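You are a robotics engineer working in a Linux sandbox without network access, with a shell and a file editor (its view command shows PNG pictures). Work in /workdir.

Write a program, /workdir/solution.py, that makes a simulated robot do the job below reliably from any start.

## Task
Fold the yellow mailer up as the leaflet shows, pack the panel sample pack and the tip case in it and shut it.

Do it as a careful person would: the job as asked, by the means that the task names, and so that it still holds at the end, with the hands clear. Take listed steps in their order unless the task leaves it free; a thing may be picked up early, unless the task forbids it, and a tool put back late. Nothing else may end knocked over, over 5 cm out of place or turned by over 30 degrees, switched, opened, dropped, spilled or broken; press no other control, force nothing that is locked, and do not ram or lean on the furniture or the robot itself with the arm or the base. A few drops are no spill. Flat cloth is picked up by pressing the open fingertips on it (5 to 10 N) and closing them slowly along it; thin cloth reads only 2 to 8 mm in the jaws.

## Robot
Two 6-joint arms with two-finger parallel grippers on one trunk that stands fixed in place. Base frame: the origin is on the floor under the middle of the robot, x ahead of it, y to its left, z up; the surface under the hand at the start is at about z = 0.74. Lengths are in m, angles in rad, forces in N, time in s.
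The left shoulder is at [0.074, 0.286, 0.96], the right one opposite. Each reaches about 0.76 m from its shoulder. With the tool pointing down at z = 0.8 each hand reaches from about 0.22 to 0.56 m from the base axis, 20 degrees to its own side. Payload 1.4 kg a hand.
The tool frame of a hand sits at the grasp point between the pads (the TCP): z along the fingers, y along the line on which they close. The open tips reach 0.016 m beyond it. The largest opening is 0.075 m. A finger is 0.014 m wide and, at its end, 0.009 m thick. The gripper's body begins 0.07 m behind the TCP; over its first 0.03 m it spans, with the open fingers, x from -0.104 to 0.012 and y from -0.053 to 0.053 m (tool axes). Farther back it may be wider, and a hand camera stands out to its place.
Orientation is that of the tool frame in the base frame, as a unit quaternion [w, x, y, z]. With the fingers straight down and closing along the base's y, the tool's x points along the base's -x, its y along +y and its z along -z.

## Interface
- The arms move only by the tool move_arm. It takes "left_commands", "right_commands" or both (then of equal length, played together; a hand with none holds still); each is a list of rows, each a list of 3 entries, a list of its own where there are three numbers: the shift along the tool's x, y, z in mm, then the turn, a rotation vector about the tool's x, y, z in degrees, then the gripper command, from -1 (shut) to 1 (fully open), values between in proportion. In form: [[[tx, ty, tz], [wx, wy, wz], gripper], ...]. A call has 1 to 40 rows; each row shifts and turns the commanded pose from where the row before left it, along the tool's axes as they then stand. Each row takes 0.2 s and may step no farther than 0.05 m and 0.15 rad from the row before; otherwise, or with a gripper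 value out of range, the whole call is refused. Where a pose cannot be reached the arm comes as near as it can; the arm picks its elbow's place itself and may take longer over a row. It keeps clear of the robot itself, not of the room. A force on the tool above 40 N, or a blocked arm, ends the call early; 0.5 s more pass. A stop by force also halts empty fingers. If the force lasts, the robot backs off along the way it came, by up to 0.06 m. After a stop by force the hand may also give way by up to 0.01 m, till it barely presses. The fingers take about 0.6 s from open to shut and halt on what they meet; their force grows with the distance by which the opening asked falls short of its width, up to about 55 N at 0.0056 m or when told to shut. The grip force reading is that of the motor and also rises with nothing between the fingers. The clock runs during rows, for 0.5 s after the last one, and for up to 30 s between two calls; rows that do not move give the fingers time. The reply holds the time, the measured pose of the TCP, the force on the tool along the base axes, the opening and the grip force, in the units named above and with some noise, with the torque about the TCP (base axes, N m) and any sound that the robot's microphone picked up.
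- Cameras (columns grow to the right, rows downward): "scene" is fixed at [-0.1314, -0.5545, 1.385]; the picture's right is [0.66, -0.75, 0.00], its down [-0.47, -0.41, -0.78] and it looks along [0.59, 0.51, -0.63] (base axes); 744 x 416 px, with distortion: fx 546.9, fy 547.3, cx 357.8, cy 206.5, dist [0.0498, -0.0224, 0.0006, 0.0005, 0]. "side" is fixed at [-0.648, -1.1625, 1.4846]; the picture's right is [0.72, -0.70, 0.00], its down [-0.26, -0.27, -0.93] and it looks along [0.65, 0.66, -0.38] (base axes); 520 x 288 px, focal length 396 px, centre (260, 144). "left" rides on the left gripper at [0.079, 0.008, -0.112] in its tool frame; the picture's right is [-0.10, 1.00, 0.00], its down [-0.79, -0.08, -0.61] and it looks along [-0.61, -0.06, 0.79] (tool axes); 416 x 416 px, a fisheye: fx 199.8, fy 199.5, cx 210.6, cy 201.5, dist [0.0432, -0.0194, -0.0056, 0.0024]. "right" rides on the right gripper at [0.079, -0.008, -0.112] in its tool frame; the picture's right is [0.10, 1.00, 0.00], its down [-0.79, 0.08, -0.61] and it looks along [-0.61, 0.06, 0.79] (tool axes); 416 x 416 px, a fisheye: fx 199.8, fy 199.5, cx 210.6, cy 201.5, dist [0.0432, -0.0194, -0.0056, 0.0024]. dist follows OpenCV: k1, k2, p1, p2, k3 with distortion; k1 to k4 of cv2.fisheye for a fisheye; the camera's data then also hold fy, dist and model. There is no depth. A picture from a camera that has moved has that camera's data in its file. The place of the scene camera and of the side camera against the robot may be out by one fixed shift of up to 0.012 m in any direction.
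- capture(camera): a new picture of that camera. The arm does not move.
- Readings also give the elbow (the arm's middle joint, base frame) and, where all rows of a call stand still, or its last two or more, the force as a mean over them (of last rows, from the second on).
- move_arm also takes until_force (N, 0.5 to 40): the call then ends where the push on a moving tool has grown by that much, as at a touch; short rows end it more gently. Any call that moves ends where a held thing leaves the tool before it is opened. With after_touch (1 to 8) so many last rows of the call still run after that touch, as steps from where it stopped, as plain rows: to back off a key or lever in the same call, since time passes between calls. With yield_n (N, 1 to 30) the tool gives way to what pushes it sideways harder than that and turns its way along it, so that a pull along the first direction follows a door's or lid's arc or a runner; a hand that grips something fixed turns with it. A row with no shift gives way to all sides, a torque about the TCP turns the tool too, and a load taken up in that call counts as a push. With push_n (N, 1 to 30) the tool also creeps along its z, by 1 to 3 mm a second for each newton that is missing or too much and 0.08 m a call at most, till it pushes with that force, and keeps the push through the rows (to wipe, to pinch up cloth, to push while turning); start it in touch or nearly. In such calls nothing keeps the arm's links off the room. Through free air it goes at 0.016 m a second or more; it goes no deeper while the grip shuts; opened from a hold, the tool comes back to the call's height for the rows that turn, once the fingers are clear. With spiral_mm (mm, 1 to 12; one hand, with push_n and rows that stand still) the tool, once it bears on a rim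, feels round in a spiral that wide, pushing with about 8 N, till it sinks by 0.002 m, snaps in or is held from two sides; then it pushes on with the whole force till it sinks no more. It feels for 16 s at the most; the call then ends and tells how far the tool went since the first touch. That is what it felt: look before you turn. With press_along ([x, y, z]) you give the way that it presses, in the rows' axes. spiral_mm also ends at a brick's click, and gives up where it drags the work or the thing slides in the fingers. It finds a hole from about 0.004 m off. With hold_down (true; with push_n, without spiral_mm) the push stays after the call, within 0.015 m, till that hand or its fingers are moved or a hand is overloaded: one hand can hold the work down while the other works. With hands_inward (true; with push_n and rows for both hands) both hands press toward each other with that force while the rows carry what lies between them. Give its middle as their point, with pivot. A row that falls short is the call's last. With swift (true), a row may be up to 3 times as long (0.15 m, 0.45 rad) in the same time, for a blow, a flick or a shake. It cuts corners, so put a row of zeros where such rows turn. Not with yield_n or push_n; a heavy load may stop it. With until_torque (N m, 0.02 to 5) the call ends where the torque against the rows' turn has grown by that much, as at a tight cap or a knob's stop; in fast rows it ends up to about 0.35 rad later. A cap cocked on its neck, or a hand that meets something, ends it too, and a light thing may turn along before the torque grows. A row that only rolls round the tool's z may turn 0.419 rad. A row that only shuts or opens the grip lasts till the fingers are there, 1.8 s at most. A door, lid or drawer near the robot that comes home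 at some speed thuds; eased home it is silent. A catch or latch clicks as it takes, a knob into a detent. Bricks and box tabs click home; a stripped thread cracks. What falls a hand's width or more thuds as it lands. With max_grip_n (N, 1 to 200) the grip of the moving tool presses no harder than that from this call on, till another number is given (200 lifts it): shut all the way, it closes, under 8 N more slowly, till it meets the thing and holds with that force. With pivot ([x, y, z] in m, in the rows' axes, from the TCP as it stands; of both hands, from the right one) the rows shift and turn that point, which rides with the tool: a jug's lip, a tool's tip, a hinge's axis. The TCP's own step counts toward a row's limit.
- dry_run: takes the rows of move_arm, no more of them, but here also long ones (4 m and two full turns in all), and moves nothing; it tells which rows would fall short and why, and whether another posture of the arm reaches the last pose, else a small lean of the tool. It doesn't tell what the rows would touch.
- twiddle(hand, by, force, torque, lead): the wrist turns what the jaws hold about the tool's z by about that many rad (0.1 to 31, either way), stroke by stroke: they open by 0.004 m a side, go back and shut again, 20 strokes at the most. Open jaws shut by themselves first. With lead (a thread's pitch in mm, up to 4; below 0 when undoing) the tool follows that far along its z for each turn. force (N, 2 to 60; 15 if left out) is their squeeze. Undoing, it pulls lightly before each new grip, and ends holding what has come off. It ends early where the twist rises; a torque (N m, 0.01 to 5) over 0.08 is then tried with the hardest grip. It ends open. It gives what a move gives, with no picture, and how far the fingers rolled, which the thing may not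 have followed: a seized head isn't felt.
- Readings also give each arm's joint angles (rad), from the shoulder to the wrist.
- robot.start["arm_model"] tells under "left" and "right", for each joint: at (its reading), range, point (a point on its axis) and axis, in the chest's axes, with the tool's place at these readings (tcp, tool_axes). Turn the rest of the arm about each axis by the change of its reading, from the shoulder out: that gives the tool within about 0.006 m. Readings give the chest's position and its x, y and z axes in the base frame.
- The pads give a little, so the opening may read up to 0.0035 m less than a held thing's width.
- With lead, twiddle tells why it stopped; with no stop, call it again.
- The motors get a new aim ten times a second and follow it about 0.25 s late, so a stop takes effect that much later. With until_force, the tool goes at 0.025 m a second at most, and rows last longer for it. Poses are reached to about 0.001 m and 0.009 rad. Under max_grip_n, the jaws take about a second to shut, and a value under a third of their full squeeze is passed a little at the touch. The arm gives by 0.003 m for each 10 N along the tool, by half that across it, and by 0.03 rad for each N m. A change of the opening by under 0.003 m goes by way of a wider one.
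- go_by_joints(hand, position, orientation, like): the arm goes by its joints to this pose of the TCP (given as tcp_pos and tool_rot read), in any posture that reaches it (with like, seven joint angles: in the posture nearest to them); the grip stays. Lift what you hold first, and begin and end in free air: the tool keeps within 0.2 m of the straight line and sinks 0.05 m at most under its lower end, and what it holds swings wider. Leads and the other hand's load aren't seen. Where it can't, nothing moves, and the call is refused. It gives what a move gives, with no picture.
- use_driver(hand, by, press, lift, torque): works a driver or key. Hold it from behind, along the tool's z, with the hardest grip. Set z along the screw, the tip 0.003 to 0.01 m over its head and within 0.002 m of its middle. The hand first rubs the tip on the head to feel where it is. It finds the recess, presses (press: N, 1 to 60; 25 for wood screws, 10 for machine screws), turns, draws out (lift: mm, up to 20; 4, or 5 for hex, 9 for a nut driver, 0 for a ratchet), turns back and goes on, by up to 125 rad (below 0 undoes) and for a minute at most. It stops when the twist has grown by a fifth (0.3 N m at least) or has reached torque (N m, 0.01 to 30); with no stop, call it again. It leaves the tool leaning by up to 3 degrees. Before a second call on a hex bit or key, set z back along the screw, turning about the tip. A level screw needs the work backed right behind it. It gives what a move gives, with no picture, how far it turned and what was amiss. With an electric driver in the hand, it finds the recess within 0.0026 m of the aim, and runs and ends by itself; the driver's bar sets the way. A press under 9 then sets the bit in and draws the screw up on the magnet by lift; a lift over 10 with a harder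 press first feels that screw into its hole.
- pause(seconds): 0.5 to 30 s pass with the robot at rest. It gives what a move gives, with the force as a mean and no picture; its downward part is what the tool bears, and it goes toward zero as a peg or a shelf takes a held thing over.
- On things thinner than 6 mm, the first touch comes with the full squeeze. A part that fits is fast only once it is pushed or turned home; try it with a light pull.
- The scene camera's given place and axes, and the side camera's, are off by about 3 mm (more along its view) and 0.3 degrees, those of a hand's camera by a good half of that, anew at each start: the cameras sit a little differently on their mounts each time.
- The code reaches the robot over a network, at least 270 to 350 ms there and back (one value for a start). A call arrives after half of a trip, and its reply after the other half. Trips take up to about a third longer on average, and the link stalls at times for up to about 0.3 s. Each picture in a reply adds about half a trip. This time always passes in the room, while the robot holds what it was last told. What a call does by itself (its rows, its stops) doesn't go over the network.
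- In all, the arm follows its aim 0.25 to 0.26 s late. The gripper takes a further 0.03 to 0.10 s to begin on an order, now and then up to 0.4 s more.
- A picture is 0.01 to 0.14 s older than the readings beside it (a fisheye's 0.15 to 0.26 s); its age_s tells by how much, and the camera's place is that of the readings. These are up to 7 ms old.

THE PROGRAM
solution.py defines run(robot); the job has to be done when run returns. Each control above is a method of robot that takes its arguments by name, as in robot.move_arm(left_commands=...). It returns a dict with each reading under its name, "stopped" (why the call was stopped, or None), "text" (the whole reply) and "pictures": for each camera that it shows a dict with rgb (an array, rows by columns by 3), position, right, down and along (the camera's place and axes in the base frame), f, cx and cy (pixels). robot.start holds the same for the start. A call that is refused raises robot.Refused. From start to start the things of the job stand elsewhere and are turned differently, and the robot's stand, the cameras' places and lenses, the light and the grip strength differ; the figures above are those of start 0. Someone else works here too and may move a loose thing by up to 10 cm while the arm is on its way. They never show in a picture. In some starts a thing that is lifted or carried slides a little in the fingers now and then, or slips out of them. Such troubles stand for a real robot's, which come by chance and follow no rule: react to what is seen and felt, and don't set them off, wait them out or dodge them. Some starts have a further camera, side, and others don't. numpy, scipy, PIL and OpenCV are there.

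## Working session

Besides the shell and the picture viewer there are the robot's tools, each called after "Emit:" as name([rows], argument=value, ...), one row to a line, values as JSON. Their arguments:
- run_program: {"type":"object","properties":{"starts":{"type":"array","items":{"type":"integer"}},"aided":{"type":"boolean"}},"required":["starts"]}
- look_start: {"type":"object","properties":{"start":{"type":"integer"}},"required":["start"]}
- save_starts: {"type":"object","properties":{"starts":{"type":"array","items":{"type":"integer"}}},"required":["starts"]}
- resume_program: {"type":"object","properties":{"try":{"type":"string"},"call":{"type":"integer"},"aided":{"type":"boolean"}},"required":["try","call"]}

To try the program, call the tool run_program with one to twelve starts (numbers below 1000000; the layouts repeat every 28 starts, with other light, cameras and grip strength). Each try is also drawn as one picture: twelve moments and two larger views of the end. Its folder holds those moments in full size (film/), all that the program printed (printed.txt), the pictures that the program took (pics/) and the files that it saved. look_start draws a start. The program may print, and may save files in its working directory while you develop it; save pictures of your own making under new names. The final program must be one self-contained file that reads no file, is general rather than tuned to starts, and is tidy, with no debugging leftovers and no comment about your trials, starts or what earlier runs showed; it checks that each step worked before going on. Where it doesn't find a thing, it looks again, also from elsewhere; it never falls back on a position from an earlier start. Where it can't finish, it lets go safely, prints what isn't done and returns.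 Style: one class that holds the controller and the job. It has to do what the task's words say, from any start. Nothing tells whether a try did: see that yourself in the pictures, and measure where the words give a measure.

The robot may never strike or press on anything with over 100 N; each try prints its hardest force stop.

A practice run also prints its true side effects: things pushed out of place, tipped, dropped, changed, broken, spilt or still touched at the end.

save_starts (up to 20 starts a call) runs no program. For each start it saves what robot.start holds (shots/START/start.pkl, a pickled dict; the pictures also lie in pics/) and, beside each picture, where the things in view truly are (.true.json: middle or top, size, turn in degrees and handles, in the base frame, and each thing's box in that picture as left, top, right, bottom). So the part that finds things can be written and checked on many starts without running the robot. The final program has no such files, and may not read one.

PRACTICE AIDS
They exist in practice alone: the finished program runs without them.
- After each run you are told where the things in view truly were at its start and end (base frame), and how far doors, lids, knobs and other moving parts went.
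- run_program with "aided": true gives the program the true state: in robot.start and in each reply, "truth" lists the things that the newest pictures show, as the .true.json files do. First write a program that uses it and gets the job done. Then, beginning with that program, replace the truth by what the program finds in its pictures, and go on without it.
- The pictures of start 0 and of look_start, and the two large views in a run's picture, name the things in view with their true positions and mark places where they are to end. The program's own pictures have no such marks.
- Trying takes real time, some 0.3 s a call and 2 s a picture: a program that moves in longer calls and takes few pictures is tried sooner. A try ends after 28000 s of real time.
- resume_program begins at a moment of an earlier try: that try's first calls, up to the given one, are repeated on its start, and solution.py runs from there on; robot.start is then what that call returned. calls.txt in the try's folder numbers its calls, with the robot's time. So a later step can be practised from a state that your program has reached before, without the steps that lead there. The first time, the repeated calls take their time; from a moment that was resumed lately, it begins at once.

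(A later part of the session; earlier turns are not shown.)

```bash
cd /workdir && cat src/e_plan.py
```

```text
    # ------------------------------------------------------------------ the table and what is on it

    def bare_table(self, shot):
        """Pixels of the even surface that surrounds the flat blank."""
        shade = np.log(cv2.GaussianBlur(shot["rgb"], (0, 0), 1.0) + 8)
        ring = (self.edge_point + 20 * self.edge_normal)[self.edge_cut]
        seeds = self.project(shot, apply(inverse(self.camera(shot)) @ self.box(), ring[self.panel_at(ring) < 0]))
        seeds = seeds[~self.lookup(shot["hidden"] | shot["card"], seeds)]
        if len(seeds) < 30:
            return np.zeros(shot["card"].shape, bool)
        self.table_colour.setdefault(shot["side"], np.median(self.lookup(shot["rgb"], seeds), 0))
        shade -= np.median(self.lookup(shade, seeds), 0)
        bright = shade.mean(2)
        slope = np.hypot(cv2.Sobel(bright, -1, 1, 0), cv2.Sobel(bright, -1, 0, 1)) / 8
        even = (np.abs(bright) < .4) & (np.abs(shade - bright[..., None]).max(2) < .05) & (slope < .022) & ~shot["hidden"]
        labels = ndimage.label(ndimage.binary_opening(even, np.ones((3, 3))))[0]
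        votes = np.bincount(self.lookup(labels * (np.abs(bright) < .15), seeds), minlength=labels.max() + 1)
        votes[0] = 0
        return ndimage.binary_dilation(votes[labels] > .12 * votes.max(), iterations=2)

    def map_table(self, shots):
        """Find the table's extent, the walls around it and the clutter on it."""
        cells = lattice(*(np.arange(size) for size in MAP_SIZE), 0)[:, :, 0].swapaxes(0, 1) * MAP_STEP
        cells += (*MAP_CORNER, self.state[BOX][2])
        bare, looks = np.zeros((2, *cells.shape[:2]))
        for shot in shots:
            camera = self.camera(shot)
            steep = camera[2, 3] - cells[..., 2] > .42 * np.linalg.norm(cells - camera[:3, 3], axis=-1)
            pixels = self.project(shot, apply(inverse(camera), cells))
            bare += self.lookup(self.bare_table(shot), pixels) & steep
            looks += ~self.lookup(shot["hidden"], pixels) & steep
        free = bare > .3 * looks
        blank = self.panel_at(apply(inverse(self.box()), cells)) >= 0
        own = ndimage.binary_dilation(blank, iterations=3) | (self.item_room(cells) < 22)
        labels = ndimage.label(ndimage.binary_opening(free | own, iterations=2))[0]
        free &= labels == np.bincount(labels[own]).argmax()
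        hull = cv2.convexHull(cv2.findNonZero((ndimage.binary_opening(free, iterations=2) | blank).astype("u1")))
        table = cv2.fillConvexPoly(np.zeros(free.shape, "u1"), hull, 1) > 0
        corners = cv2.approxPolyDP(hull, 3, True)[:, 0] * MAP_STEP + MAP_CORNER
        self.walls = []
        for a, b in zip(corners, np.roll(corners, -1, 0)):
            normal = np.array([b[1] - a[1], a[0] - b[0]]) / np.linalg.norm(b - a)
            normal *= np.sign(normal @ (a - corners.mean(0)))
            if np.linalg.norm(b - a) > 150 and all(normal @ (a - arm["points"][0, :2]) > 60 for arm in self.arms.values()):
                self.walls.append((normal, normal @ a))
        signed = lambda mask: (ndimage.distance_transform_edt(mask) - ndimage.distance_transform_edt(~mask)) * MAP_STEP
        blocked = ndimage.binary_erosion(table, iterations=3) & ~free & ~own
        self.support, self.clutter = signed(table), signed(~ndimage.binary_opening(blocked, np.ones((2, 2))))

    def mapped(self, layer, points):
        return self.lookup(layer, (points[..., :2] - MAP_CORNER) / MAP_STEP)

    def room(self, points):
        """Free space round points: to the walls, and to clutter, which is taken to be the higher the larger it is."""
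        gap = self.mapped(self.clutter, points)
        gap = np.maximum(gap, points[..., 2] - self.state[BOX][2] - 50 + 2 * np.minimum(gap, 0))
        for normal, offset in self.walls:
            gap = np.minimum(gap, offset - points[..., :2] @ normal)
        return gap

    def item_room(self, points, skip=None):
        gap = np.full(points.shape[:-1], 300.0)
        for name, pose in self.items.items():
            if name != skip and name not in self.packed:
                beyond = np.abs(apply(inverse(pose), points)) - np.array(self.sizes[name]) * (.5, .5, 1)
                gap = np.minimum(gap, np.linalg.norm(np.maximum(beyond, 0), axis=-1) + np.minimum(beyond[..., :2].max(-1), 0))
        return gap

    def ease(self, side, poses):
        """How far (about mm) each pose is from the arm's limits, the robot's own body and the room."""
        angles, elbow, wrist = self.linkage(side, poses)
        joints, (low, high) = self.postures(side, poses), self.arms[side]["range"].T
        limits = np.degrees(np.minimum(np.minimum(joints - low, high - joints).min(-1) - .05, (angles[..., 2] - .3) / 2))
        parts = self.hand_parts(side, 50)
        points = np.vstack([parts[1][4:], parts[3][4:]] + [(part + part[np.arange(8) ^ 4]) / 2 for part in parts[4:]] + parts[4:])
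        points = apply(poses, np.unique(points, axis=0))
        body = np.maximum(points[..., 0] - 175, points[..., 2] - 857).min(-1)
        foot = np.linalg.norm(points[..., :2] - self.arms[side]["points"][0, :2], axis=-1)
        body = np.minimum(body, np.maximum(foot - 70, points[..., 2] - 1080).min(-1))
        body = np.minimum(body, np.linalg.norm(np.linspace(elbow, wrist, 7)[..., :2], axis=-1).min(0) - 130)
        table = points[..., 2].min(-1) - self.state[BOX][2] - 8
        room = np.minimum(self.room(points).min(-1) - 12, np.minimum(self.room(wrist), self.room(elbow)) - 70)
        return np.minimum.reduce([2 * limits, body, 3 * table, room])

    def footprint(self, every=4):
        frames = self.panel_frames(self.state)
        return np.vstack([self.folded(frames, self.edge_owner[::every], self.edge_point[::every]),
                          self.folded(frames, self.face_owner[::every], self.face_point[::every])])

    def hand_room(self, side, poses, opening, *skip):
        """Least distance from a hand at each of the poses to the card, the items and the other hand."""
        parts = self.hand_parts(-side, self.opening[-side])
        cloud = [apply(self.true_pose(-side), np.vstack(parts + [part.mean(0) for part in parts]))]
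        if "mailer" in skip:
            cloud[0] += 1e3
        else:
            cloud.append(apply(self.box(), self.footprint(1)))
        block = lattice(np.linspace(-.5, .5, 7), (-.5, 0, .5), (.3, 1)).reshape(-1, 3)
        held = self.holding.get(side, (None,))[0]
        cloud += [apply(pose, block * self.sizes[name]) for name, pose in self.items.items() if name not in (*skip, held)]
        x, y, z = np.moveaxis((np.vstack(cloud) - poses[..., None, :3, 3]) @ poses[..., :3, :3], -1, 0)
        up = np.clip((TIP - z) / 84, 0, 1)
        gaps = [np.maximum.reduce([low - x, x - high, np.abs(y) - half, back - z, z - ahead]) for low, high, half, back, ahead in (
            (-7 - 78 * up, 7 + 5 * up, opening / 2 + 9 + 14 * up, -68, TIP), (-104, 12, 53, -100, -68),
            (-76, -12, 32, -215, -100), (-20, 96, 22, -138, -105), *[(-56, 56, 24, -15, 35)] * (held in ITEMS))]
        return np.minimum(np.minimum.reduce(gaps).min(-1), self.arm_room(side, poses))

    def arm_room(self, side, poses):
        """Least distance from an arm at each of the poses to the other arm, both taken as rows of balls."""
        def balls(side, poses):
            _, elbow, wrist = self.linkage(side, poses)
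            knuckle = wrist - 60 * poses[..., :3, 2]
            hand = apply(poses, [(-44, 0, -150), (-75, 0, -90), (-20, 0, -90), (70, 0, -120)])
            return np.concatenate([np.linspace(elbow, knuckle, 5, axis=-2), wrist[..., None, :], hand], -2)

        between = balls(side, poses)[..., None, :] - balls(-side, self.true_pose(-side))
        return np.linalg.norm(between, axis=-1).min((-1, -2)) - 95

    @staticmethod
    def step_poses(step, side):
        return [(side * hand, tool((side * x, y, z), 90 + side * (facing - 90), (side * lean[0], lean[1])))
                for hand, (x, y, z), facing, lean in STEPS[step]]

    def step_points(self, step, side, every=4):
        """Points of the box frame that the card and the fingertips need in a step."""
        tips = [apply(pose, (0, 0, TIP)) for _, pose in self.step_poses(step, side)]
        return np.vstack([self.footprint(every)] + tips + [lattice((-214, 214), (110, 165), 20).reshape(-1, 3)] * (step == "book"))

    def fitness(self, step, side, places, avoid=None):
        """How much room a step has with the box at each of the places (x, y, z, yaw), and what that costs."""
        boxes = planar(*places.T)
        points = apply(boxes, self.step_points(step, side))
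        floor = apply(boxes, lattice((-75, 75), (-40, 85 if step == "book" else 45), 0).reshape(-1, 3))
        room = np.minimum.reduce([self.ease(hand, boxes @ pose) for hand, pose in self.step_poses(step, side)]
                                 + [self.room(points).min(1) - 6, self.mapped(self.support, floor).min(1) + 8])
        if avoid is not None:
            room = np.minimum(room, cKDTree(avoid).query(points, distance_upper_bound=90)[0].min(1).clip(0, 90) / 2 - 20)
        return room, 3 * np.maximum(22 - room, 0) + 25 * np.maximum(6 - room, 0) + 3 * np.clip(20 - self.item_room(points).min(1), 0, 22)

    def route(self, side, hold, judge):
        """The cheapest way to slide the box, held by one hand, to a place that `judge` likes: cost, room there, places."""
        start = self.state[BOX]
        axes = [np.arange(start[0] % 15 + 210, 520, 15), np.arange(start[1] % 20 - 440, 160, 20), start[3] % 10 + np.arange(-270, 90, 10)]
        places = lattice(axes[0], axes[1], start[2], axes[2])[:, :, 0]
        node = np.unravel_index(np.linalg.norm(np.concatenate([places[..., :2] - start[:2], wrap(places[..., 3:] - start[3])], -1), axis=-1).argmin(), places.shape[:3])
        boxes = planar(*np.moveaxis(places, -1, 0))
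        ease = self.ease(side, boxes @ hold)
        open_ = ease >= min(2, ease[node])
        points = apply(boxes[open_], self.footprint())
        toll = np.full(ease.shape, np.inf)
        toll[open_] = (2 + np.maximum(8 - ease[open_], 0) + 1.5 * np.maximum(14 - self.room(points).min(1), 0)
                       + .3 * np.maximum(12 - self.item_room(points).min(1), 0) + .1 * np.maximum(120 - points[..., 0].min(1), 0))
        away = np.abs(places[..., 3] + 90)
        room, end = np.full(ease.shape, -100.0), 3000 + 10 * away
        room[open_ & (away < 66)], end[open_ & (away < 66)] = judge(places[open_ & (away < 66)])
        total = end = np.where(open_, end, np.inf)
        for _ in range(50):
            total = np.minimum(end, ndimage.minimum_filter(total + toll, 3, mode=("nearest", "nearest", "wrap")))
        way, cost = [], total[node]
        while total[node] < end[node] and len(way) < 50:
            around = (node + lattice(*[(0, -1, 1)] * 3).reshape(-1, 3)) % ease.shape
            around = around[np.abs(around - node)[:, :2].max(1) < 2]
            node = tuple(around[(total + toll)[tuple(around.T)].argmin()])
            way.append(places[node])
        return cost, room[node], way

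    # ------------------------------------------------------------------ finding things

    def item_colours(self, shot, name, shaded):
        """Pixels in the colour of an item's case, and how much each pixel looks like its white label (-1 to 1)."""
        red, green, blue = (shot["rgb"] / self.table_colour[shot["side"]]).transpose(2, 0, 1)
        reddish = (red > 1.4 * green + .05) & (green - blue < .3 * (red - blue))
        case = reddish if name == "tip case" else (np.maximum(red, green) < .75) & ~reddish
        return case & ~shot["hidden"], np.clip((blue - (.62 if shaded else 1.15)) / .35, -1, 1) * ~shot["hidden"]

    def find_item(self, shot, name, near=None):
        """Score, pose and size of an item that lies on the table (near a pose, if given): by its label, or else by its outline."""
        case, white = self.item_colours(shot, name, near is not None and self.inside(near, name))
        fine = [cv2.resize(image.astype("f4"), None, fx=4, fy=4) for image in (2 * case - 1, white)]
        camera, table, (length, width, height) = self.camera(shot), self.state[BOX][2], ITEMS[name]
        sample = lambda image, poses, points: self.lookup(image, 4 * self.project(shot, apply(poses, points)) + 1.5)
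        facing = lambda poses, points, normals: (apply(poses, points) * (normals @ np.swapaxes(poses[:, :3, :3], 1, 2))).sum(-1) < 0
        along = np.linspace(-.8, .8, 7)
        rim = np.vstack([lattice(along, (-1, 1), 0).reshape(-1, 3), lattice((-1, 1), along[::2], 0).reshape(-1, 3)])
        edges = np.vstack([rim + UP, rim - UP, lattice((-1, 1), (-1, 1), 0).reshape(-1, 3)])

        def by_label(size, places):
            poses, outward = inverse(camera) @ planar(*places.T), np.trunc(rim)
            border, flanks = (rim * (.425, .35, 0) + UP) * size, (rim + UP) * size / 2
            crisp = sum(sample(fine[1], poses, border - gap * outward) - sample(fine[1], poses, border + gap * outward) for gap in (1.5, 3.5))
            seen = facing(poses, flanks, outward)
            return .8 * crisp.mean(1) / 4 + .2 * (sample(fine[0], poses, flanks) * seen).sum(1) / np.maximum(seen.sum(1), 1)

        def by_outline(size, places):
            poses, points, outward = inverse(camera) @ planar(*places.T), (edges + UP) * size / 2, np.trunc(edges)
            one = np.eye(3)[np.abs(outward).argmax(1)] * outward
            contour = facing(poses, points, one) ^ facing(poses, points, outward - one)
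            steps = sum(sample(fine[0], poses, points - 1.8 * outward) - sample(fine[0], poses, points + gap * outward) for gap in (2, 5))
            return .8 * (steps * contour).sum(1) / contour.sum(1) / 4

        cells = lattice(np.arange(150, 900, 7), np.arange(-600, 600, 7), table).reshape(-1, 3)
        cells = cells[(self.mapped(self.support, cells) > -20) & (camera[2, 3] - table > .35 * np.linalg.norm(cells - camera[:3, 3], axis=1))]
        if near is not None:
            cells = cells[np.linalg.norm(cells - near[:3, 3], axis=1) < 150]
        labelled = ndimage.binary_dilation(case, iterations=30) & (cv2.blur(white, (3, 3)) > 0)
        solid = ndimage.binary_dilation(ndimage.binary_opening(case, np.ones((3, 3))), iterations=3)
        found = []
        for score, size, likely in ((by_label, (length, width, height), labelled), (by_outline, (length, width, height), solid),
                                    (by_outline, (length, height, width), solid)):
            middles = cells[self.lookup(likely, self.project(shot, apply(inverse(camera), cells + UP * height)))]
            if len(middles) and not (found and found[0][0] > .5 and found[0][3] is by_label):
                places = (np.c_[middles, 0 * middles[:, 0]][:, None] + lattice(0, 0, 0, np.arange(0, 180, 12)).reshape(-1, 4)).reshape(-1, 4)
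                place, best = self.refine(partial(score, size), places, np.array([7.0, 7, 0, 12]))
                found.append((best, planar(*place), size, score))
        return max((sight[:3] for sight in found if sight[0] > .5), key=lambda sight: sight[0], default=None)

    @staticmethod
    def viewpoints():
        return [(side, tool((x, y - 250 * (side > 0), 985), facing, 5 * polar(facing))) for side in HAND
                for x, y, facing in ((310, 70, 130), (335, 10, 205), (380, -60, 165))[::-side]]

    def survey(self):
        """Look over the table from high up, find the blank, and map what is around it."""
        shots = []
        for side, pose in self.viewpoints():
            self.park(-side)
            self.travel(side, pose, 75)
            shots.append(self.snap(side))
        self.forget()
        found = [self.search(shot, 340, 180) for shot in shots]
        order = np.argsort([-score for _, score in found])
        if found[order[0]][1] < .3:
            raise Mishap("the mailer is not in sight")
        self.state = found[order[0]][0]
        for index in order:
            self.fit(shots[index], self.search(shots[index], 75, 10)[0])
        self.map_table(shots)
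        return shots, next(shot for shot, (_, score) in zip(shots, found) if score > .7 * found[order[0]][1])

    def note_items(self, shots):
        for name in set(ITEMS) - set(self.items) - self.packed:
            places = [None] + [self.box()] * bool(self.locked)
            found = [sight for sight in (self.find_item(shot, name, near) for shot in shots for near in places) if sight]
            if found:
                _, self.items[name], self.sizes[name] = max(found, key=lambda sight: sight[0])

    def calibrate(self):
        """Look at the blank from many sides and heights, to learn how each arm truly stands."""
        shots = []
        for side in (1, -1):
            self.park(-side)
            for swing, lean, height, aside in ((0, (0, 0), 160, 0), (-80, (0, 0), 110, 0), (80, (0, 0), 110, 0), (70, (0, 25), 80, 40),
                                               (0, (25, 0), 80, 40), (-70, (0, -25), 80, -40), (-90, (35, 0), 70, 0)):
                pose, room = self.vantage(side, height, [swing], lean, aside)
                if room > 10:
                    with contextlib.suppress(Mishap):
                        self.travel(side, pose)
                    shots.append(self.snap(side))
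                    self.fit(shots[-1], self.search(shots[-1], 25, 0)[0])
        return shots
```

```bash
cd /workdir && cat src/f_hold.py
```

```text
    # ------------------------------------------------------------------ holding and moving the box

    def note(self, *what):
        pass

    def look(self, side, touched=()):
        return self.match(self.snap(side), touched)

    def watch(self, side, angles=(), shift=3, yaw=2.5):
        """Look again after a touch that has left creases at about these angles: name -> (angle, spread)."""
        for name in self.loose_creases():
            self.loosen(FOLD + INDEX[name], 1.5 if self.angle(name) > 15 else .4)
        for name, (angle, spread) in dict(angles).items():
            self.expect(name, angle, spread)
        self.box_may_have_moved(shift, yaw)
        if self.look(side, list(angles)) > .16:
            raise Mishap("the mailer does not look as it should")

    def vantage(self, side, height, swings=(0,), lean=(0, 0), aside=0):
        """A pose in reach that is nearly over the box, and the room that it has."""
        middle = apply(self.box(), (0, 40 if self.angle("back") < 30 else 0, height))
        bearing = np.degrees(np.arctan2(*(self.arms[side]["points"][0] - middle)[1::-1]))
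        shifts = lattice(np.arange(-100, 201, 20), np.arange(-100, 101, 20), 0).reshape(-1, 3)
        poses = np.vstack([planar(*middle, bearing) @ planar(*shifts.T, 0) @ tool((0, aside, 0), swing, lean) for swing in swings])
        rooms = np.minimum(self.ease(side, poses), self.hand_room(side, poses, 75) - 15)
        best = np.argmax(4 * np.minimum(rooms, 25) - np.tile(np.linalg.norm(shifts, axis=1), len(swings)))
        return poses[best], rooms[best]

    def overlook(self, first=1):
        """With both hands free, see from high up how the box stands, and search the table for it if need be."""
        for side in HAND:
            self.let_go(side)
        for side, pose in [(first, None), (-first, None), *self.viewpoints()]:
            view, room = self.vantage(side, 215, (0, 45, -45)) if pose is None else (pose, 1)
            if room < 0:
                continue
            self.park(-side)
            self.travel(side, view, 75)
            shot, known = self.snap(side), (self.state.copy(), self.cov.copy())
            if pose is not None:
                self.state = self.search(shot, 340, 180)[0]
            self.box_may_have_moved(5, 3)
            for name in self.loose_creases():
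                self.loosen(FOLD + INDEX[name], 4 if self.angle(name) > 15 else 1)
            if self.match(shot, self.loose_creases()) < .08 and shot["card"][self.outline(shot, self.state)].sum() > 1500:
                return
            self.state, self.cov = known
        raise Mishap("the mailer is not in sight")

    def approach(self, side, pose, opening):
        """Go to a pose near the box, and make sure from there that the box is still where it was."""
        before = self.box()
        self.travel(side, pose, opening)
        self.watch(side, shift=1.5, yaw=1)
        if self.apart(before, self.box()) > 30:
            raise Mishap("the mailer has moved")

    def posed(self, angles):
        """The panels' frames with some creases at other angles."""
        state = self.state.copy()
        for name, angle in angles.items():
            state[FOLD + INDEX[name]] = angle
        return self.panel_frames(state)

    def pin(self, side, place, lean, force):
        """Press the card onto the table with shut fingertips, and keep pressing."""
        self.let_go(side)
        pose = lambda height: self.at((side * place[0], place[1], height), 90 - 90 * side, (side * lean[0], lean[1]))
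        self.approach(side, pose(70), 0)
        near = pose(CARD + 5 + np.hypot(*lean) / 7)
        self.move(side, near, step=15)
        self.settle(side, near)
        self.holding[side] = "pin", side
        self.push(side, 6, 4)
        self.push(side, 5, force, hold_down=True)
        self.note("pinned", side)

    def clasp(self, side, grip, thinnest=.9, thickest=7):
        """Shut the jaws, and check that they hold card."""
        self.stay(side, 4, 0, max_grip_n=200)
        self.holding[side] = grip
        self.note(grip[0], side)
        if not thinnest < self.width(side) < thickest:
            raise Mishap(f"the {HAND[side]} hand missed the {grip[0]}")

    def grip_room(self, side, grip, boxes):
        """How well a grip can be taken with the box at each of the poses."""
        shifts = [(0, 0, -4)] + [(0, -27, -16)] * (grip[0] == "front")
        return np.min([self.ease(side, boxes @ frame(place=shift) @ grip_pose(*grip)) for shift in shifts], 0)

    def take(self, side, kind, end=None, outward=1):
        """Have the hand hold the box, by one of its grips."""
        grip = kind, side if end is None else end, outward
        if self.holding.get(side) != grip:
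            if kind in ("front", "upright front", "wall") and self.grip_room(side, grip, self.box()) < -12:
                raise Mishap(f"the {kind} is out of the {HAND[side]} hand's reach")
            self.let_go(side)
            if "front" in kind or -side not in self.holding:
                self.park(-side)
            {"front": self.grip_front, "upright front": self.grip_upright_front, "ear": self.grip_back_ear,
             "wall": self.grip_wall, "lid": self.grip_lid}[kind](side, grip)

    def let_go(self, side):
        """Open the jaws and draw the hand clear of what it holds."""
        if self.holding.get(side, (None,))[0] in ITEMS and self.holds(side):
            self.rise(side, 110)
            self.travel(side, raised(self.holding[side][1], 50))
            return self.set_down(side, raised(self.holding[side][1], 1), 60, 16)
        kind = self.holding.pop(side, (None,))[0]
        if kind in ITEMS:
            self.items.pop(kind, None)
            self.stay(side, 3, 75, max_grip_n=200)
        elif kind == "front":
            self.rebase(side)
            pose, out = self.true_pose(side), -self.box()[:3, 1]
            self.move(side, (pose, 12), (frame(place=out * 6) @ pose, 40), (frame(place=out * 22) @ pose, 72), step=6)
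            self.expect("front", 44, 10)
        elif kind not in (None, "pin"):
            self.stay(side, 3, 34)
        if kind:
            self.rebase(side)
            clear = self.true_pose(side) @ frame(place=(0, 0, -90 if kind == "lid" else -62))
            self.move(side, clear, raised(clear, 20), step=15)
            self.watch(side)

    def grip_front(self, side, grip):
        """Take the half raised front wall from above; it comes upright as the jaws close and rise with its edge."""
        def astride(angle, slack):
            cos, sin = polar(angle)
            depth = min(58.4 * (polar(start)[1] + max(sin - polar(max(start, 58))[1], 0)) - 6, 40)
            span = (depth * cos + CARD) / sin
            return shifted(span / 2 - 58.4 * cos, 58.4 * sin - depth - 24), min(span + slack, 75)

        shifted = lambda y, z: self.box() @ frame(place=(0, y, z)) @ grip_pose(*grip)
        start = min(self.angle("front"), 85)
        self.approach(side, raised(astride(start, 24)[0], 80), astride(start, 24)[1])
        start = min(self.angle("front"), 85)
        self.move(side, astride(start, 24))
        self.settle(side, astride(start, 24)[0], 2)
        self.move(side, astride(start, 10), astride(start, 2))
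        self.move(side, *[astride(angle, -1) for angle in np.linspace(start, 90, 13)], astride(90, 0), astride(90, 0), max_grip_n=12)
        self.note("astride", side)
        self.stay(side, 2, 9)
        self.move(side, shifted(0, -4), step=4)
        self.clasp(side, grip)
        self.watch(side, {"front": (90, 4)}, 6)

    def grip_upright_front(self, side, grip):
        """Take the creased front wall from above, and hold it a little short of upright."""
        def astride(angle):
            return self.at((side * 38, -54 - 24 / np.tan(np.radians(angle)), 24), 90 - 90 * side, (side * 27, angle - 90))

        start = np.clip(self.angle("front"), 70, 90)
        self.approach(side, astride(start) @ frame(place=(0, 0, -75)), 36)
        self.move(side, astride(start), astride(84))
        self.settle(side, astride(84), 1.5)
        self.clasp(side, grip)
        self.watch(side, {"front": (84, 3)})

    def grip_back_ear(self, side, grip):
        """Take a back ear, bring the back wall upright by it and press the box down."""
        def astride(angle):
            ear = self.posed({"back": angle, "back ear" + END[side]: 90})[INDEX["back ear" + END[side]]]
            return self.at(apply(ear, (side * 117, 84, CARD / 2)), -90, (0, 47 - angle))

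        self.approach(side, raised(astride(self.angle("back")) @ frame(place=(0, 0, -50)), 30), 32)
        start = self.angle("back")
        self.move(side, astride(start) @ frame(place=(0, 0, -50)), astride(start))
        self.settle(side, astride(start), 1.5)
        self.clasp(side, grip)
        self.move(side, *[raised(astride(angle), 2) for angle in np.linspace(start, 85, 3)], step=6)
        self.press_down(side, 6)
        self.watch(side, {"back": (87, 3), "back ear" + END[side]: (90, 2)})
        self.trim_back(side)

    def trim_back(self, side):
        """Have the back wall a little short of upright, where a side flap can pass the lid and go in."""
        for _ in range(3):
            self.note("trim", side)
            if 85 < self.angle("back") < 89.3:
                return
            hinge = self.box() @ frame(place=(0, 54, 0))
            self.rebase(side)
            turned = hinge @ frame(turn((np.radians(86.5 - self.angle("back")), 0, 0))) @ inverse(hinge)
            self.move(side, raised(turned @ self.true_pose(side), 3))
            self.press_down(side, 6)
            self.watch(side, {"back": (87, 2.5)})

    def grip_wall(self, side, grip):
        """Take a finished side wall; the hand leans the farther forward once the wings are being folded."""
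        y, lean = (-15, 40) if self.angle("tuck") > 30 else (-8, 33)
        astride = lambda z: self.at((side * 85, y, z), -90, (0, -lean))
        self.approach(side, astride(85), 36)
        self.move(side, astride(85), astride(35))
        self.settle(side, astride(35))
        self.clasp(side, grip, 4, 14)

    def at_lid(self, side, out, up, inward, lean):
        """Pose of a hand that comes from the side, with its jaws across the lid's plane."""
        lid = self.panel_frames(self.state)[INDEX["lid"]] @ frame(turn((-np.pi / 2, 0, 0)), (0, 113.1, CARD / 2))
        return self.box() @ lid @ tool((side * out, -inward, up), 90 - 90 * side, (side * lean, 0))

    def grip_lid(self, side, grip):
        """Take the upright lid from the side, over its flat wing."""
        self.approach(side, self.at_lid(side, 165, 80, 0, 66), 36)
        self.move(side, self.at_lid(side, 140, 70, 0, 66), self.at_lid(side, 64, 50, 0, 66))
        self.settle(side, self.at_lid(side, 64, 50, 0, 66), 1.5)
        self.clasp(side, grip)

    def carry(self, side, way):
        """Slide the box, which the hand holds, through places (x, y, z, yaw)."""
        self.park(-side)
        self.rebase(side)
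        hold, places = inverse(self.box()) @ self.true_pose(side), np.vstack([self.state[BOX], *way])
        places[:, 3] = np.unwrap(places[:, 3], period=360)
        places[1:-1] = (places[:-2] + 2 * places[1:-1] + places[2:]) / 4
        self.move(side, *[raised(planar(*place), 5) @ hold for place in places], planar(*places[-1]) @ hold, step=12)
        self.placed(side, hold)

    def placed(self, side, hold):
        """Take the box's place from the hand that holds it, and check it in a picture."""
        self.set_box(self.true_pose(side) @ inverse(hold))
        self.watch(side, shift=4)
        self.note("placed", side)
        if self.width(side) < .9:
            raise Mishap("the mailer has slipped out")

    def grips(self):
        """The ways in which the box can be moved as it is now: hand and grip."""
        if self.locked:
            return [(side, ("wall", side, 1)) for side in self.locked if self.lid_slope() > 70]
        if self.angle("front") > 65 and all(grip[0] != "front" for grip in self.holding.values()):
            return [(side, ("upright front", side, 1)) for side in HAND]
        return [(side, ("front", end, outward)) for side in HAND for end in HAND for outward in (1, -1)]

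    def bring(self, step, side, favourite=None, avoid=None):
        """Slide the box to where there is room for a step, if need be by one grip after another and with items put aside."""
        judge = lambda places: self.fitness(step, side, places, avoid)
        for _ in range(6):
            self.find_items()
            cost = judge(self.state[BOX][None])[1][0] + (abs(wrap(self.state[BOX][3] + 90)) > 66) * 1e4
            plans = [(cost + 25, 0, (), [])]
            usable = [(hand, grip) for hand, grip in self.grips() if self.holding.get(hand) == grip or self.grip_room(hand, grip, self.box()) > 0]
            if step == "book" and not usable:
                self.shove()
                continue
            for hand, grip in usable * int(cost > 30):
                price, _, way = self.route(hand, grip_pose(*grip), judge)
                plans += [(price + 25 * (self.holding.get(hand) != grip) + 25 * (hand != favourite), hand, grip, way)] * bool(way)
            _, hand, grip, way = min(plans)
            needed = [apply(planar(*place), self.footprint(1)) for place in way[2:]]
            needed = np.vstack(needed + [apply(planar(*[self.state[BOX], *way][-1]), self.step_points(step, side, 1))])
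            busy = self.distances(np.vstack([needed, apply(self.box(), self.footprint(1))]))
            if step != "pack" and any(self.stage(name, busy) for name in list(self.items) if self.item_room(needed, *set(ITEMS) - {name}).min() < 5):
                continue
            if not way:
                break
            self.take(hand, *grip)
            self.carry(hand, way)
        self.note("room %s %.0f %s" % (step, judge(self.state[BOX][None])[0][0], self.state[BOX].round()))

    def shove(self):
        """Push the flat blank toward a place where its front wall is in reach."""
        def merit(boxes):
            points = apply(boxes, self.footprint())
            return 4 * np.minimum(self.levers(boxes, [30])[1].max(0), 20) + 3 * np.minimum(self.room(points).min(1), 5)

        lying = self.folded(self.panel_frames(self.state), self.edge_owner, self.edge_point)[:, 2] < 5
        rim = np.flatnonzero(lying & self.edge_cut & (self.panel_at(self.edge_point + 25 * self.edge_normal) < 0))[::2]
        side = self.nudge(self.box(), self.edge_point[rim], self.edge_normal[rim], (0, 55, CARD / 2), 120, merit)
        self.box_may_have_moved(25, 8)
        self.overlook(side)

    def nudge(self, pose, points, normals, middle, gyration, merit, height=0):
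        """Push a thing along the table, at that point of its rim which brings it nearest to a pose of high merit."""
        goals = pose @ planar(*lattice(np.arange(-120, 121, 20), np.arange(-120, 121, 20), 0, np.arange(-45, 46, 15)).reshape(-1, 4).T)
        pushes, arms = -50 * normals, points - middle
        spins = np.cross(arms, pushes)[:, 2] / (gyration ** 2 + (arms ** 2).sum(1))
        ends = pose @ planar(*(points + pushes).T, np.degrees(spins)) @ planar(*(-points).T, 0)
        marks = [(gyration, 0, 0), (-gyration, 0, 0)]
        far = np.linalg.norm(apply(ends, marks)[:, None] - apply(goals, marks), axis=-1).mean(-1)
        values, plans = (merit(goals) - far).max(1) + merit(ends) / 10, []
        points, ways = apply(pose, points * (1, 1, 0)), -normals @ pose[:3, :3].T
        for side in HAND:
            strokes, costs = [], []
            for point, way, value in zip(points, ways, values):
                bearing = np.degrees(np.arctan2(*(self.arms[side]["points"][0] - point)[1::-1]))
                shifts = np.array([frame(place=way * along + UP * up) for along, up in ((-20 - height, 60), (-20 - height, 7), (46, 7))])
                for lean in [size * way[:2] for size in (7, 18)] + [size * polar(bearing) for size in (25, 42) if height]:
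                    strokes += [shifts @ tool(point, facing, lean) for facing in bearing + np.arange(-100, 101, 25)]
                    costs += [np.linalg.norm(lean) / 10 - value] * 9
            strokes = np.array(strokes)
            rooms = self.ease(side, strokes).min(1)
            costs = np.array(costs) - np.minimum(rooms, 15) / 3
            fit = (index for index in np.argsort(costs) if rooms[index] > 2 and self.hand_room(side, strokes[index, 1], 0) > 3)
            plans += [(costs[index], side, strokes[index]) for index in islice(fit, 1)]
        if not plans:
            raise Mishap("no place to push at is in reach")
        _, side, (above, start, end) = min(plans)
        self.park(-side)
        self.travel(side, above, 0)
        self.move(side, start)
        self.settle(side, start)
        self.push(side, 7, 3)
        shift = frame(place=end[:3, 3] - start[:3, 3])
        self.play(side, [(blend(self.command[side], shift @ self.command[side], k / 14), 0) for k in range(1, 15)],
                  push_n=3, press_along=self.downward(side))
        self.note("nudged", side)
        self.rise(side, 60)
        return side
```

```bash
cd /workdir && cat src/f_zfold.py
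```

```text
    # ------------------------------------------------------------------ folding

    def touching(self, name, angles, flat, facing, lean, gap=0.0):
        """Pose of a hand whose shut fingers touch a panel's outer face, with their tip over a point of the flat blank."""
        panel = self.posed(angles)[INDEX[name]]
        pose = tool(apply(panel, (*flat, 0)), facing, lean)
        up, wide, thick = lattice(np.linspace(0, 1, 43), np.linspace(0, 1, 7), (-1, 1)).reshape(-1, 3).T
        fingers = np.c_[-7 - 78 * up + (14 + 83 * up) * wide, thick * (9 + 14 * up), TIP - 84 * up]
        points = apply(inverse(panel) @ pose, fingers)
        family = [INDEX[other] for other in PANELS if self.hangs_on(other, name)]
        pose[:3, 3] -= panel[:3, 2] * (gap + points[np.isin(self.panel_at(points), family), 2].max())
        return self.box() @ pose

    def hangs_on(self, name, ancestor):
        return name is not None and (name == ancestor or self.hangs_on(PANELS[name][0], ancestor))

    def levers(self, boxes, rolls=(30, 42, 52)):
        """The ways to lever the front wall up (hand, place along it, facing, roll), and the room of each for each box pose."""
        ways = [(side, x, facing, roll) for side in HAND for x in (-62, -35, 35, 62) for facing in (0, 180) for roll in rolls]
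        return ways, np.array([np.min([self.item_room(apply(boxes, (x, -120, 0))) - 12]
                                      + [self.ease(side, boxes @ tool((x, y, z), facing, (0, lean)))
                                         for y, z, lean in ((-83, 50, 0), (-83, 2, -2), (-65, 22, roll))], 0) for side, x, facing, roll in ways])

    def raise_front(self):
        """Get the front wall off the table, far enough to take hold of it."""
        ways, rooms = self.levers(self.box())
        if rooms.max() < 4:
            return self.shove()
        self.lever_front(*ways[np.argmax([min(room, 12) + roll / 3 - abs(x) / 15 - 100 * (room < 4) for room, (_, x, _, roll) in zip(rooms, ways)])])

    def lever_front(self, side, x, facing, roll):
        """Pin the floor with one finger, catch the front wall's edge with the other and roll the hand."""
        out, up = 58.4 * polar(self.angle("front"))
        opening, outer = out + (1 if up < 4 else 5), 1 if facing == 0 else -1
        pose = lambda gap, z: self.at((x, -54 - out - gap, z), facing, (0, -2), outer * opening / 2)
        self.park(-side)
        self.approach(side, pose(4, 50 + up), opening)
        near = pose(opening - out + .6, 8)
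        self.move(side, near)
        self.settle(side, near)
        self.touch_down(side, 24 if up < 4 else 16)
        self.note("down", side, outer * opening / 2)
        self.stay(side, 7, 0, push_n=24 if up < 4 else 18, max_grip_n=6)
        self.note("shut", side, outer * opening / 2)
        held, rolled = self.width(side), 0
        pivot = frame(place=(0, -outer * (held / 2 + 9), TIP))
        while rolled < roll and self.width(side) > max(held - 12, 15):
            rows = [(self.command[side] @ pivot @ frame(turn((np.radians(-outer * k * roll / 15), 0, 0))) @ inverse(pivot), 0) for k in range(1, 6)]
            self.play(side, rows, push_n=18, max_grip_n=12, press_along=self.downward(side))
            self.note("roll", side, outer * held / 2)
            rolled += roll / 3
        start, width, (_, back, lift) = self.command[side], self.width(side), (inverse(self.box()) @ self.true_pose(side))[:3, :3]
        self.play(side, [(start @ frame(place=lift * (8 + 6 * k) + back * min(4 + 4 * k, 10)), min(75, width + 4 * k)) for k in range(6)], max_grip_n=200)
        self.rise(side, 75)
        self.note("lifted", side)
        self.watch(side, {"front": (.55 * (self.angle("front") + rolled) - 2, 10)}, 7)

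    def crease_back(self, side=1):
        """One hand pins the back wall while the other, which holds the front wall, shuts the blank like a book."""
        def swung(angle, lean, radius):
            out, up = radius * polar(angle)
            return self.box() @ frame(turn((-np.radians(lean), 0, 0)), (0, 54 - out, up)) @ frame(place=(0, 54, 0)) @ hold

        def swing(start, end, **options):
            goals = [swung(*goal) for goal in np.linspace(start, end, int(np.abs(np.subtract(end, start)).max() / 8) + 2)[1:]]
            self.move(side, *goals, step=8, **options)
            self.note("swing%d" % end[0], side)

        def reached():
            """Where the floor's front crease has got to: how far behind the back one, and how high."""
            return apply(inverse(self.box()) @ self.true_pose(side) @ inverse(hold), (0, -54, 0))[1:] - (54, 0)

        self.bring("book", side, side)
        self.take(side, "front")
        self.pin(-side, (60, 100), (38, 14), 18)
        self.rebase(side)
        hold, pressing = inverse(self.box()) @ self.true_pose(side), lambda: dict(push_n=9, press_along=self.downward(side))
        swing((0, 0, 108), (106, 12, 106))
        led = 106
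        while reached()[0] < 8 and led < 125:
            swing((led, 12, 106), (led + 6, 12, 106))
            led += 6
        self.push(side, 3, 7, hold_down=True)
        self.rebase(-side)
        self.move(-side, self.true_pose(-side) @ frame(place=(0, 0, -30)), self.at((-side * 150, 125, 130), 90 + 90 * side, (-side * 30, 5)))
        del self.holding[-side]
        self.park(-side)
        self.note("left", side)
        swing((led, 12, 106), (128, 12, 106), **pressing())
        self.rebase(side)
        for led in (134, 140, 144, 148, 152, 156):
            if reached()[1] > 64:
                swing((led - 1, 12, 108), (led, 12, 108))
        self.wait(6)
        self.move(side, swung(120, 6, 118))
        self.rebase(side)
        swing((120, 6, 118), (92, -32, 112))
        self.push(side, 5, 8)
        swing((92, -32, 108), (55, -22, 108), **pressing())
        self.rebase(side)
        swing((55, -22, 108), (30, -10, 108))
        swing((30, -10, 108), (6, 0, 108))
        self.expect("back", 68, 8)
        self.expect("front", 82, 6)
        self.placed(side, hold)
        self.bring("front", side, side)
        self.let_go(side)

    def crease_front(self, side=1):
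        """Bend the front wall far over, so that it springs back no farther than upright."""
        against = lambda angle, y=-99, gap=0: self.touching("front", {"front": angle}, (side * 55, y), 90 - 90 * side, (side * 30, 0), gap)
        self.bring("front", side)
        self.park(side)
        self.pin(-side, (62, 22), (30, -8), 25)
        self.approach(side, raised(against(self.angle("front"), -112, 8), 60), 0)
        start = self.angle("front")
        self.move(side, against(start, -112, 8))
        self.move(side, against(start + 10, -108), *[against(angle, np.interp(angle, (55, 90), (-108, -99)))
                                                     for angle in (70, 90, 110, 125, 140, 155, 170) if angle > start + 15], step=6)
        self.push(side, 8, 6)
        self.note("over", side)
        self.wait(10)
        self.rebase(side)
        self.move(side, against(120), against(90), against(60, -108, 5), raised(against(60, -108, 5), 60))
        self.watch(side, {"front": (85, 8), "front ear+": (-12, 6), "front ear-": (-12, 6)})
        self.let_go(-side)

    def fold_ear(self, side, wall):
        """While the other hand holds the front wall, bend an ear so far in that it springs back to a right angle."""
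        if self.holding.get(-side, ("",))[0] != "upright front" or self.fitness("ears", side, self.state[BOX][None])[0] < 0:
            self.bring("ears", side, -side)
        self.take(-side, "upright front")
        if wall == "front":
            return self.push_ear(side, wall, 158, 0, ((45, 110, 150), (-12, 0, 14)), 4)
        if self.angle("back ear" + END[side]) < 30:
            self.push_ear(side, wall, 75, -90, ((45, 75), (-15, -22)), .5)
        self.push_ear(side, wall, 158, 0, ((45, 100), (-20, -20)), 4)

    def push_ear(self, side, wall, most, facing, leans, dwell):
        """With shut fingertips, push an ear round to an angle and come away again."""
        ear, start = wall + " ear" + END[side], self.angle(wall)

        def against(angle, gap=0):
            leaning, height = start, 20
            if wall == "back":
                leaning, height = np.interp(angle, (0, 25, 60, 100), (start, 84, 84, start + 2)), np.interp(angle, (45, 90), (28, 18))
            flat = (side * 123, (54 + height) * (1 if wall == "back" else -1))
            return self.touching(ear, {ear: angle, wall: start if gap > 6 else leaning}, flat, 90 + side * (facing - 90),
                                 (side * 43, np.interp(angle, *leans)), gap)

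        beside = lambda angle: frame(place=self.box()[:3, 0] * side * 40) @ against(angle, 10)
        self.approach(side, raised(beside(self.angle(ear)), 70), 0)
        first, rest = self.angle(ear), .58 * most - 2
        self.move(side, beside(first), against(first, 8))
        self.move(side, *[against(angle) for angle in np.arange(most, first + 5, -15)[::-1]], step=6)
        self.note(ear, side)
        self.wait(dwell)
        self.move(side, *[against(angle, 3) for angle in np.arange(most - 20, rest, -20)], against(rest, 7), step=8)
        self.move(side, frame(place=self.box()[:3, 0] * side * 25) @ against(rest, 7))
        self.rise(side, 110)
        self.watch(side, {ear: (rest, 10), wall: (start, 5)})

    def rolled(self, side):
        return self.angle("outer" + END[side]) > 70 and self.angle("top" + END[side]) + self.angle("inner" + END[side]) > 165

    def roll_side(self, side):
        """Raise a side flap, bend it over the ears and pinch it together."""
        def jaws(x, z, lean, opening, finger=-1):
            """The end of the inner (-1) or outer (1) finger's pad at that place."""
            return self.at((side * x, -8, z + 3), -90, (side * lean, -33), -finger * side * opening / 2), opening

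        def under(angle, deep, gap=0.0):
            """The shut fingers' inner flank under the flap's edge."""
            x, z = (88.2, 0) + 122.8 * polar(angle) - deep * polar(50) + (9 + deep / 6) * polar(-40)
            return jaws(x + gap, z + 2, 40, 0)

        self.bring("roll", side, -side)
        self.park(side)
        self.take(-side, "wall" if -side in self.locked else "ear")
        if self.rolled(side):
            return self.seat_side(side)
        self.clicks = 0
        start = max(self.angle("outer" + END[side]), 20)
        if start > 55 or self.angle("top" + END[side]) + self.angle("inner" + END[side]) > 40:
            self.approach(side, raised(jaws(150, 86, 38, 44)[0], 30), 44)
            self.press_down(-side, 6)
            self.move(side, jaws(150, 86, 38, 44))
        else:
            self.approach(side, raised(under(start, 30, 30)[0], 80), 0)
            self.rebase(-side)
            hold, edge = raised(self.true_pose(-side), 6), self.box() @ frame(place=(-side * 88.2, 0, 0))
            self.move(-side, hold, edge @ frame(turn((0, np.radians(-side * 11 * (self.angle("outer" + END[side]) < 18)), 0))) @ inverse(edge) @ hold)
            self.move(side, under(start, 30, 30), under(start, 30))
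            self.note("under", side)
            self.move(-side, hold)
            self.press_down(-side, 6)
            self.note("back down", -side)
            self.move(side, *[under(*goal) for goal in ((30, 27), (40, 24), (48, 22), (57, 20)) if goal[0] > start], jaws(139, 85, 40, 0), step=6)
            self.note("raised", side)
        self.move(side, jaws(121, 86, 40, 20 + self.opening[side] / 2), jaws(104, 84, 36, 48), jaws(92, 82, 32, 60), step=6)
        self.note("upright", side, side * self.width(side) / 2)
        self.move(side, jaws(76, 79, 35, 58), jaws(64, 73, 35, 48), jaws(90, 50, 35, 34, 1), step=4)
        self.move(side, jaws(89, 44, 20, 42, 1), step=4)
        self.note("over", side, -side * self.width(side) / 2)
        self.move(side, jaws(89, 36, 6, 38, 1), step=4)
        self.move(side, jaws(89, 22, 0, 34, 1), jaws(89, 14, 0, 32, 1), step=3)
        self.note("wrapped", side, -side * self.width(side) / 2)
        self.rebase(side)
        self.move(side, jaws(89.5, 13, 0, 20, 1), jaws(89.5, 13, 0, 10, 1), step=1.5, max_grip_n=200)
        self.stay(side, 5, 0)
        self.note("pinched", side)
        self.move(side, jaws(89.5, 5, 0, 0, 1), step=1.5, opening=0)
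        self.move(side, jaws(89.5, 8, 0, 14, 1), step=1.5)
        self.stay(side, 3)
        self.move(side, jaws(89.5, 13, 0, 28, 1), step=1.5)
        self.rise(side, 85)
        self.watch(side, {"outer" + END[side]: (90, 3), "top" + END[side]: (78, 8), "inner" + END[side]: (102, 8)}, 5)
        if self.rolled(side):
            self.seat_side(side)

    def seat_side(self, side):
        """Press a rolled side wall down till its tabs click into the slots; if they don't, ease them over and press again."""
        astride = lambda z, opening, x=83.5: (self.at((side * x, -8, z), -90, (0, -33)), opening)
        self.approach(side, astride(90, 0)[0], 0)
        for force in (0, 4, 8, 15):
            if force:
                self.move(side, astride(85, 26), astride(22, 26))
                self.settle(side, astride(22, 26)[0])
                self.move(side, astride(22, 16), astride(21, 0), astride(12, 0), step=1, max_grip_n=force)
                self.note("eased", side)
                self.move(side, astride(12, 14), astride(14, 22), astride(85, 26), step=8, max_grip_n=200)
                self.rebase(side)
            self.move(side, astride(85, 0), astride(71, 0))
            self.settle(side, astride(71, 0)[0])
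            self.touch_down(side, 18)
            self.note("seated", side)
            self.rise(side, 85)
            if self.clicks:
                self.locked.add(side)
                break
            self.watch(side, {"top" + END[side]: (74, 8), "inner" + END[side]: (104, 8)})
        self.watch(side, {"top" + END[side]: (88, 3), "inner" + END[side]: (92, 3)} if side in self.locked else {})

    def fold_wing(self, side):
        """Push a wing round with one finger of the open hand, then pinch it against the lid."""
        lean = 66 if self.angle("tuck") > 30 else 55

        def front_pad(out, inward, opening=48):
            return self.at_lid(side, out, 44, inward - opening / 2, lean), opening

        self.bring("wing", side, -side)
        self.take(-side, "wall")
        self.let_go(side)
        self.approach(side, front_pad(150, -25)[0] @ frame(place=(0, 0, -30)), 48)
        self.move(side, front_pad(150, -25), front_pad(112, -22))
        self.move(side, front_pad(112, 26), front_pad(98, 36), front_pad(77, 35), step=6)
        self.note("wing90", side)
        self.move(side, front_pad(64, 28), front_pad(54, 21), step=6)
        self.move(side, front_pad(54, 10, 14), front_pad(54, 5, 4), step=3)
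        self.wait(1)
        self.note("pinched", side)
        self.move(side, front_pad(54, 12, 20), step=3)
        self.rebase(side)
        self.move(side, front_pad(57, 24, 42), front_pad(65, 34, 52), front_pad(85, 38, 56), front_pad(130, 38, 56), step=6)
        self.watch(side, {"wing" + END[side]: (96, 8), "lid": (self.angle("lid"), 4)})

    def fold_tuck(self, side=1, most=112):
        """While the other hand holds the lid, bend the tuck flap forward."""
        against = lambda angle, reach, gap=0: self.touching("tuck", {"tuck": angle}, (side * 20, reach), -90, (side * 15, -35), gap)
        beside = lambda pose: frame(place=self.box()[:3, 0] * side * 100) @ pose
        self.bring("tuck", side)
        self.take(-side, "lid")
        self.let_go(side)
        self.approach(side, beside(against(0, 238, 10)), 0)
        self.move(side, beside(against(0, 238, 10)), against(0, 238, 10))
        self.lead[side] = np.zeros(3)
        self.follow(side, [against(35, 245), against(65, 254)], holder=-side)
        self.follow(side, [against(90, 256), against(most, 256)], 4, holder=-side)
        self.wait(1)
        self.note("tuck", side)
        rest = .56 * most - 2
        self.move(side, *[against(angle, 256, 3) for angle in np.arange(most - 20, rest, -20)], against(rest - 10, 256, 10), step=8)
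        self.move(side, beside(against(rest - 10, 256, 10)))
        self.expect("tuck", rest, 8)
        self.overlook(side)

    def lid_slope(self):
        return 180 - self.angle("back") - self.angle("lid")

    def lid_jaws(self, side, place, pitch, opening):
        """Jaws across the lid's front edge, with the rear finger at a place."""
        tilted = frame(turn((np.radians(pitch), 0, 0)), place)
        return self.box() @ tilted @ tool((0, -opening / 2, 3), 90 - 90 * side, (side * 25, 0)), opening

    def shut_lid(self, side=1):
        """Astride the lid's front edge, one finger swings the lid down while the other keeps the tuck pushed in."""
        def spots(slope, tuck, ahead, behind):
            back = np.interp(slope, (88, 95), (87.5, 85))
            frames = self.posed({"back": back, "lid": 180 - back - slope, "tuck": tuck})
            return apply(frames[INDEX["tuck"]], (0, 217.6 + ahead, 0)), apply(frames[INDEX["lid"]], (0, 217.6 - behind, 0))

        def vee(slope, tuck, ahead, behind):
            front, rear = spots(slope, tuck, ahead, behind)
            return self.lid_jaws(side, rear, np.degrees(np.arctan2(rear[2] - front[2], rear[1] - front[1])), np.linalg.norm(front - rear))

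        on_lid = lambda slope, opening: self.lid_jaws(side, spots(slope, 90, 0, 30)[1], 2, opening)
        over = lambda height: self.lid_jaws(side, spots(self.lid_slope(), 90, 0, 0)[1] + (0, 13, height), 0, 46)
        self.bring("shut", side)
        self.park(-side)
        self.let_go(side)
        self.approach(side, frame(place=self.box()[:3, 0] * side * 110) @ over(45)[0], 46)
        slope = self.lid_slope()
        if slope > 70:
            self.move(side, over(45), over(25))
            self.settle(side, over(25)[0], 1.5)
            self.move(side, over(-7), step=4)
        else:
            astride, opening = vee(slope, self.angle("tuck"), 32, 24)
            self.move(side, over(45), (astride @ frame(place=(0, 0, -20)), opening))
            self.settle(side, astride @ frame(place=(0, 0, -20)), 1.5)
            self.move(side, astride, vee(slope, 90, 30, 22), vee(slope, 112, 30, 22), step=4)
        self.note("astride", side)
        self.move(side, *[vee(*spot) for spot in ((88, 100, 30, 9), (75, 106, 30, 13), (60, 110, 30, 18), (48, 112, 30, 22))
                          if spot[0] < slope + 5], step=4)
        self.note("e48", side)
        self.lead[side] = np.zeros(3)
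        self.follow(side, [vee(36, 116, 30, 24)], 2, most=12)
        self.note("e36", side)
        self.follow(side, [vee(25, 114, 30, 24)], 3, most=12)
        self.note("e25", side)
        self.move(side, vee(16, 102, 16, 30), step=3)
        self.note("e16", side)
        self.move(side, on_lid(12, 48), on_lid(10, 62), on_lid(3, 62), step=4)
        self.touch_down(side, 14)
        self.note("pressed", side)
        self.rise(side, 130)
        self.watch(side, {"back": (84, 2), "lid": (85, 10), "tuck": (95, 10)}, 6, 4)
        self.overlook(side)
```

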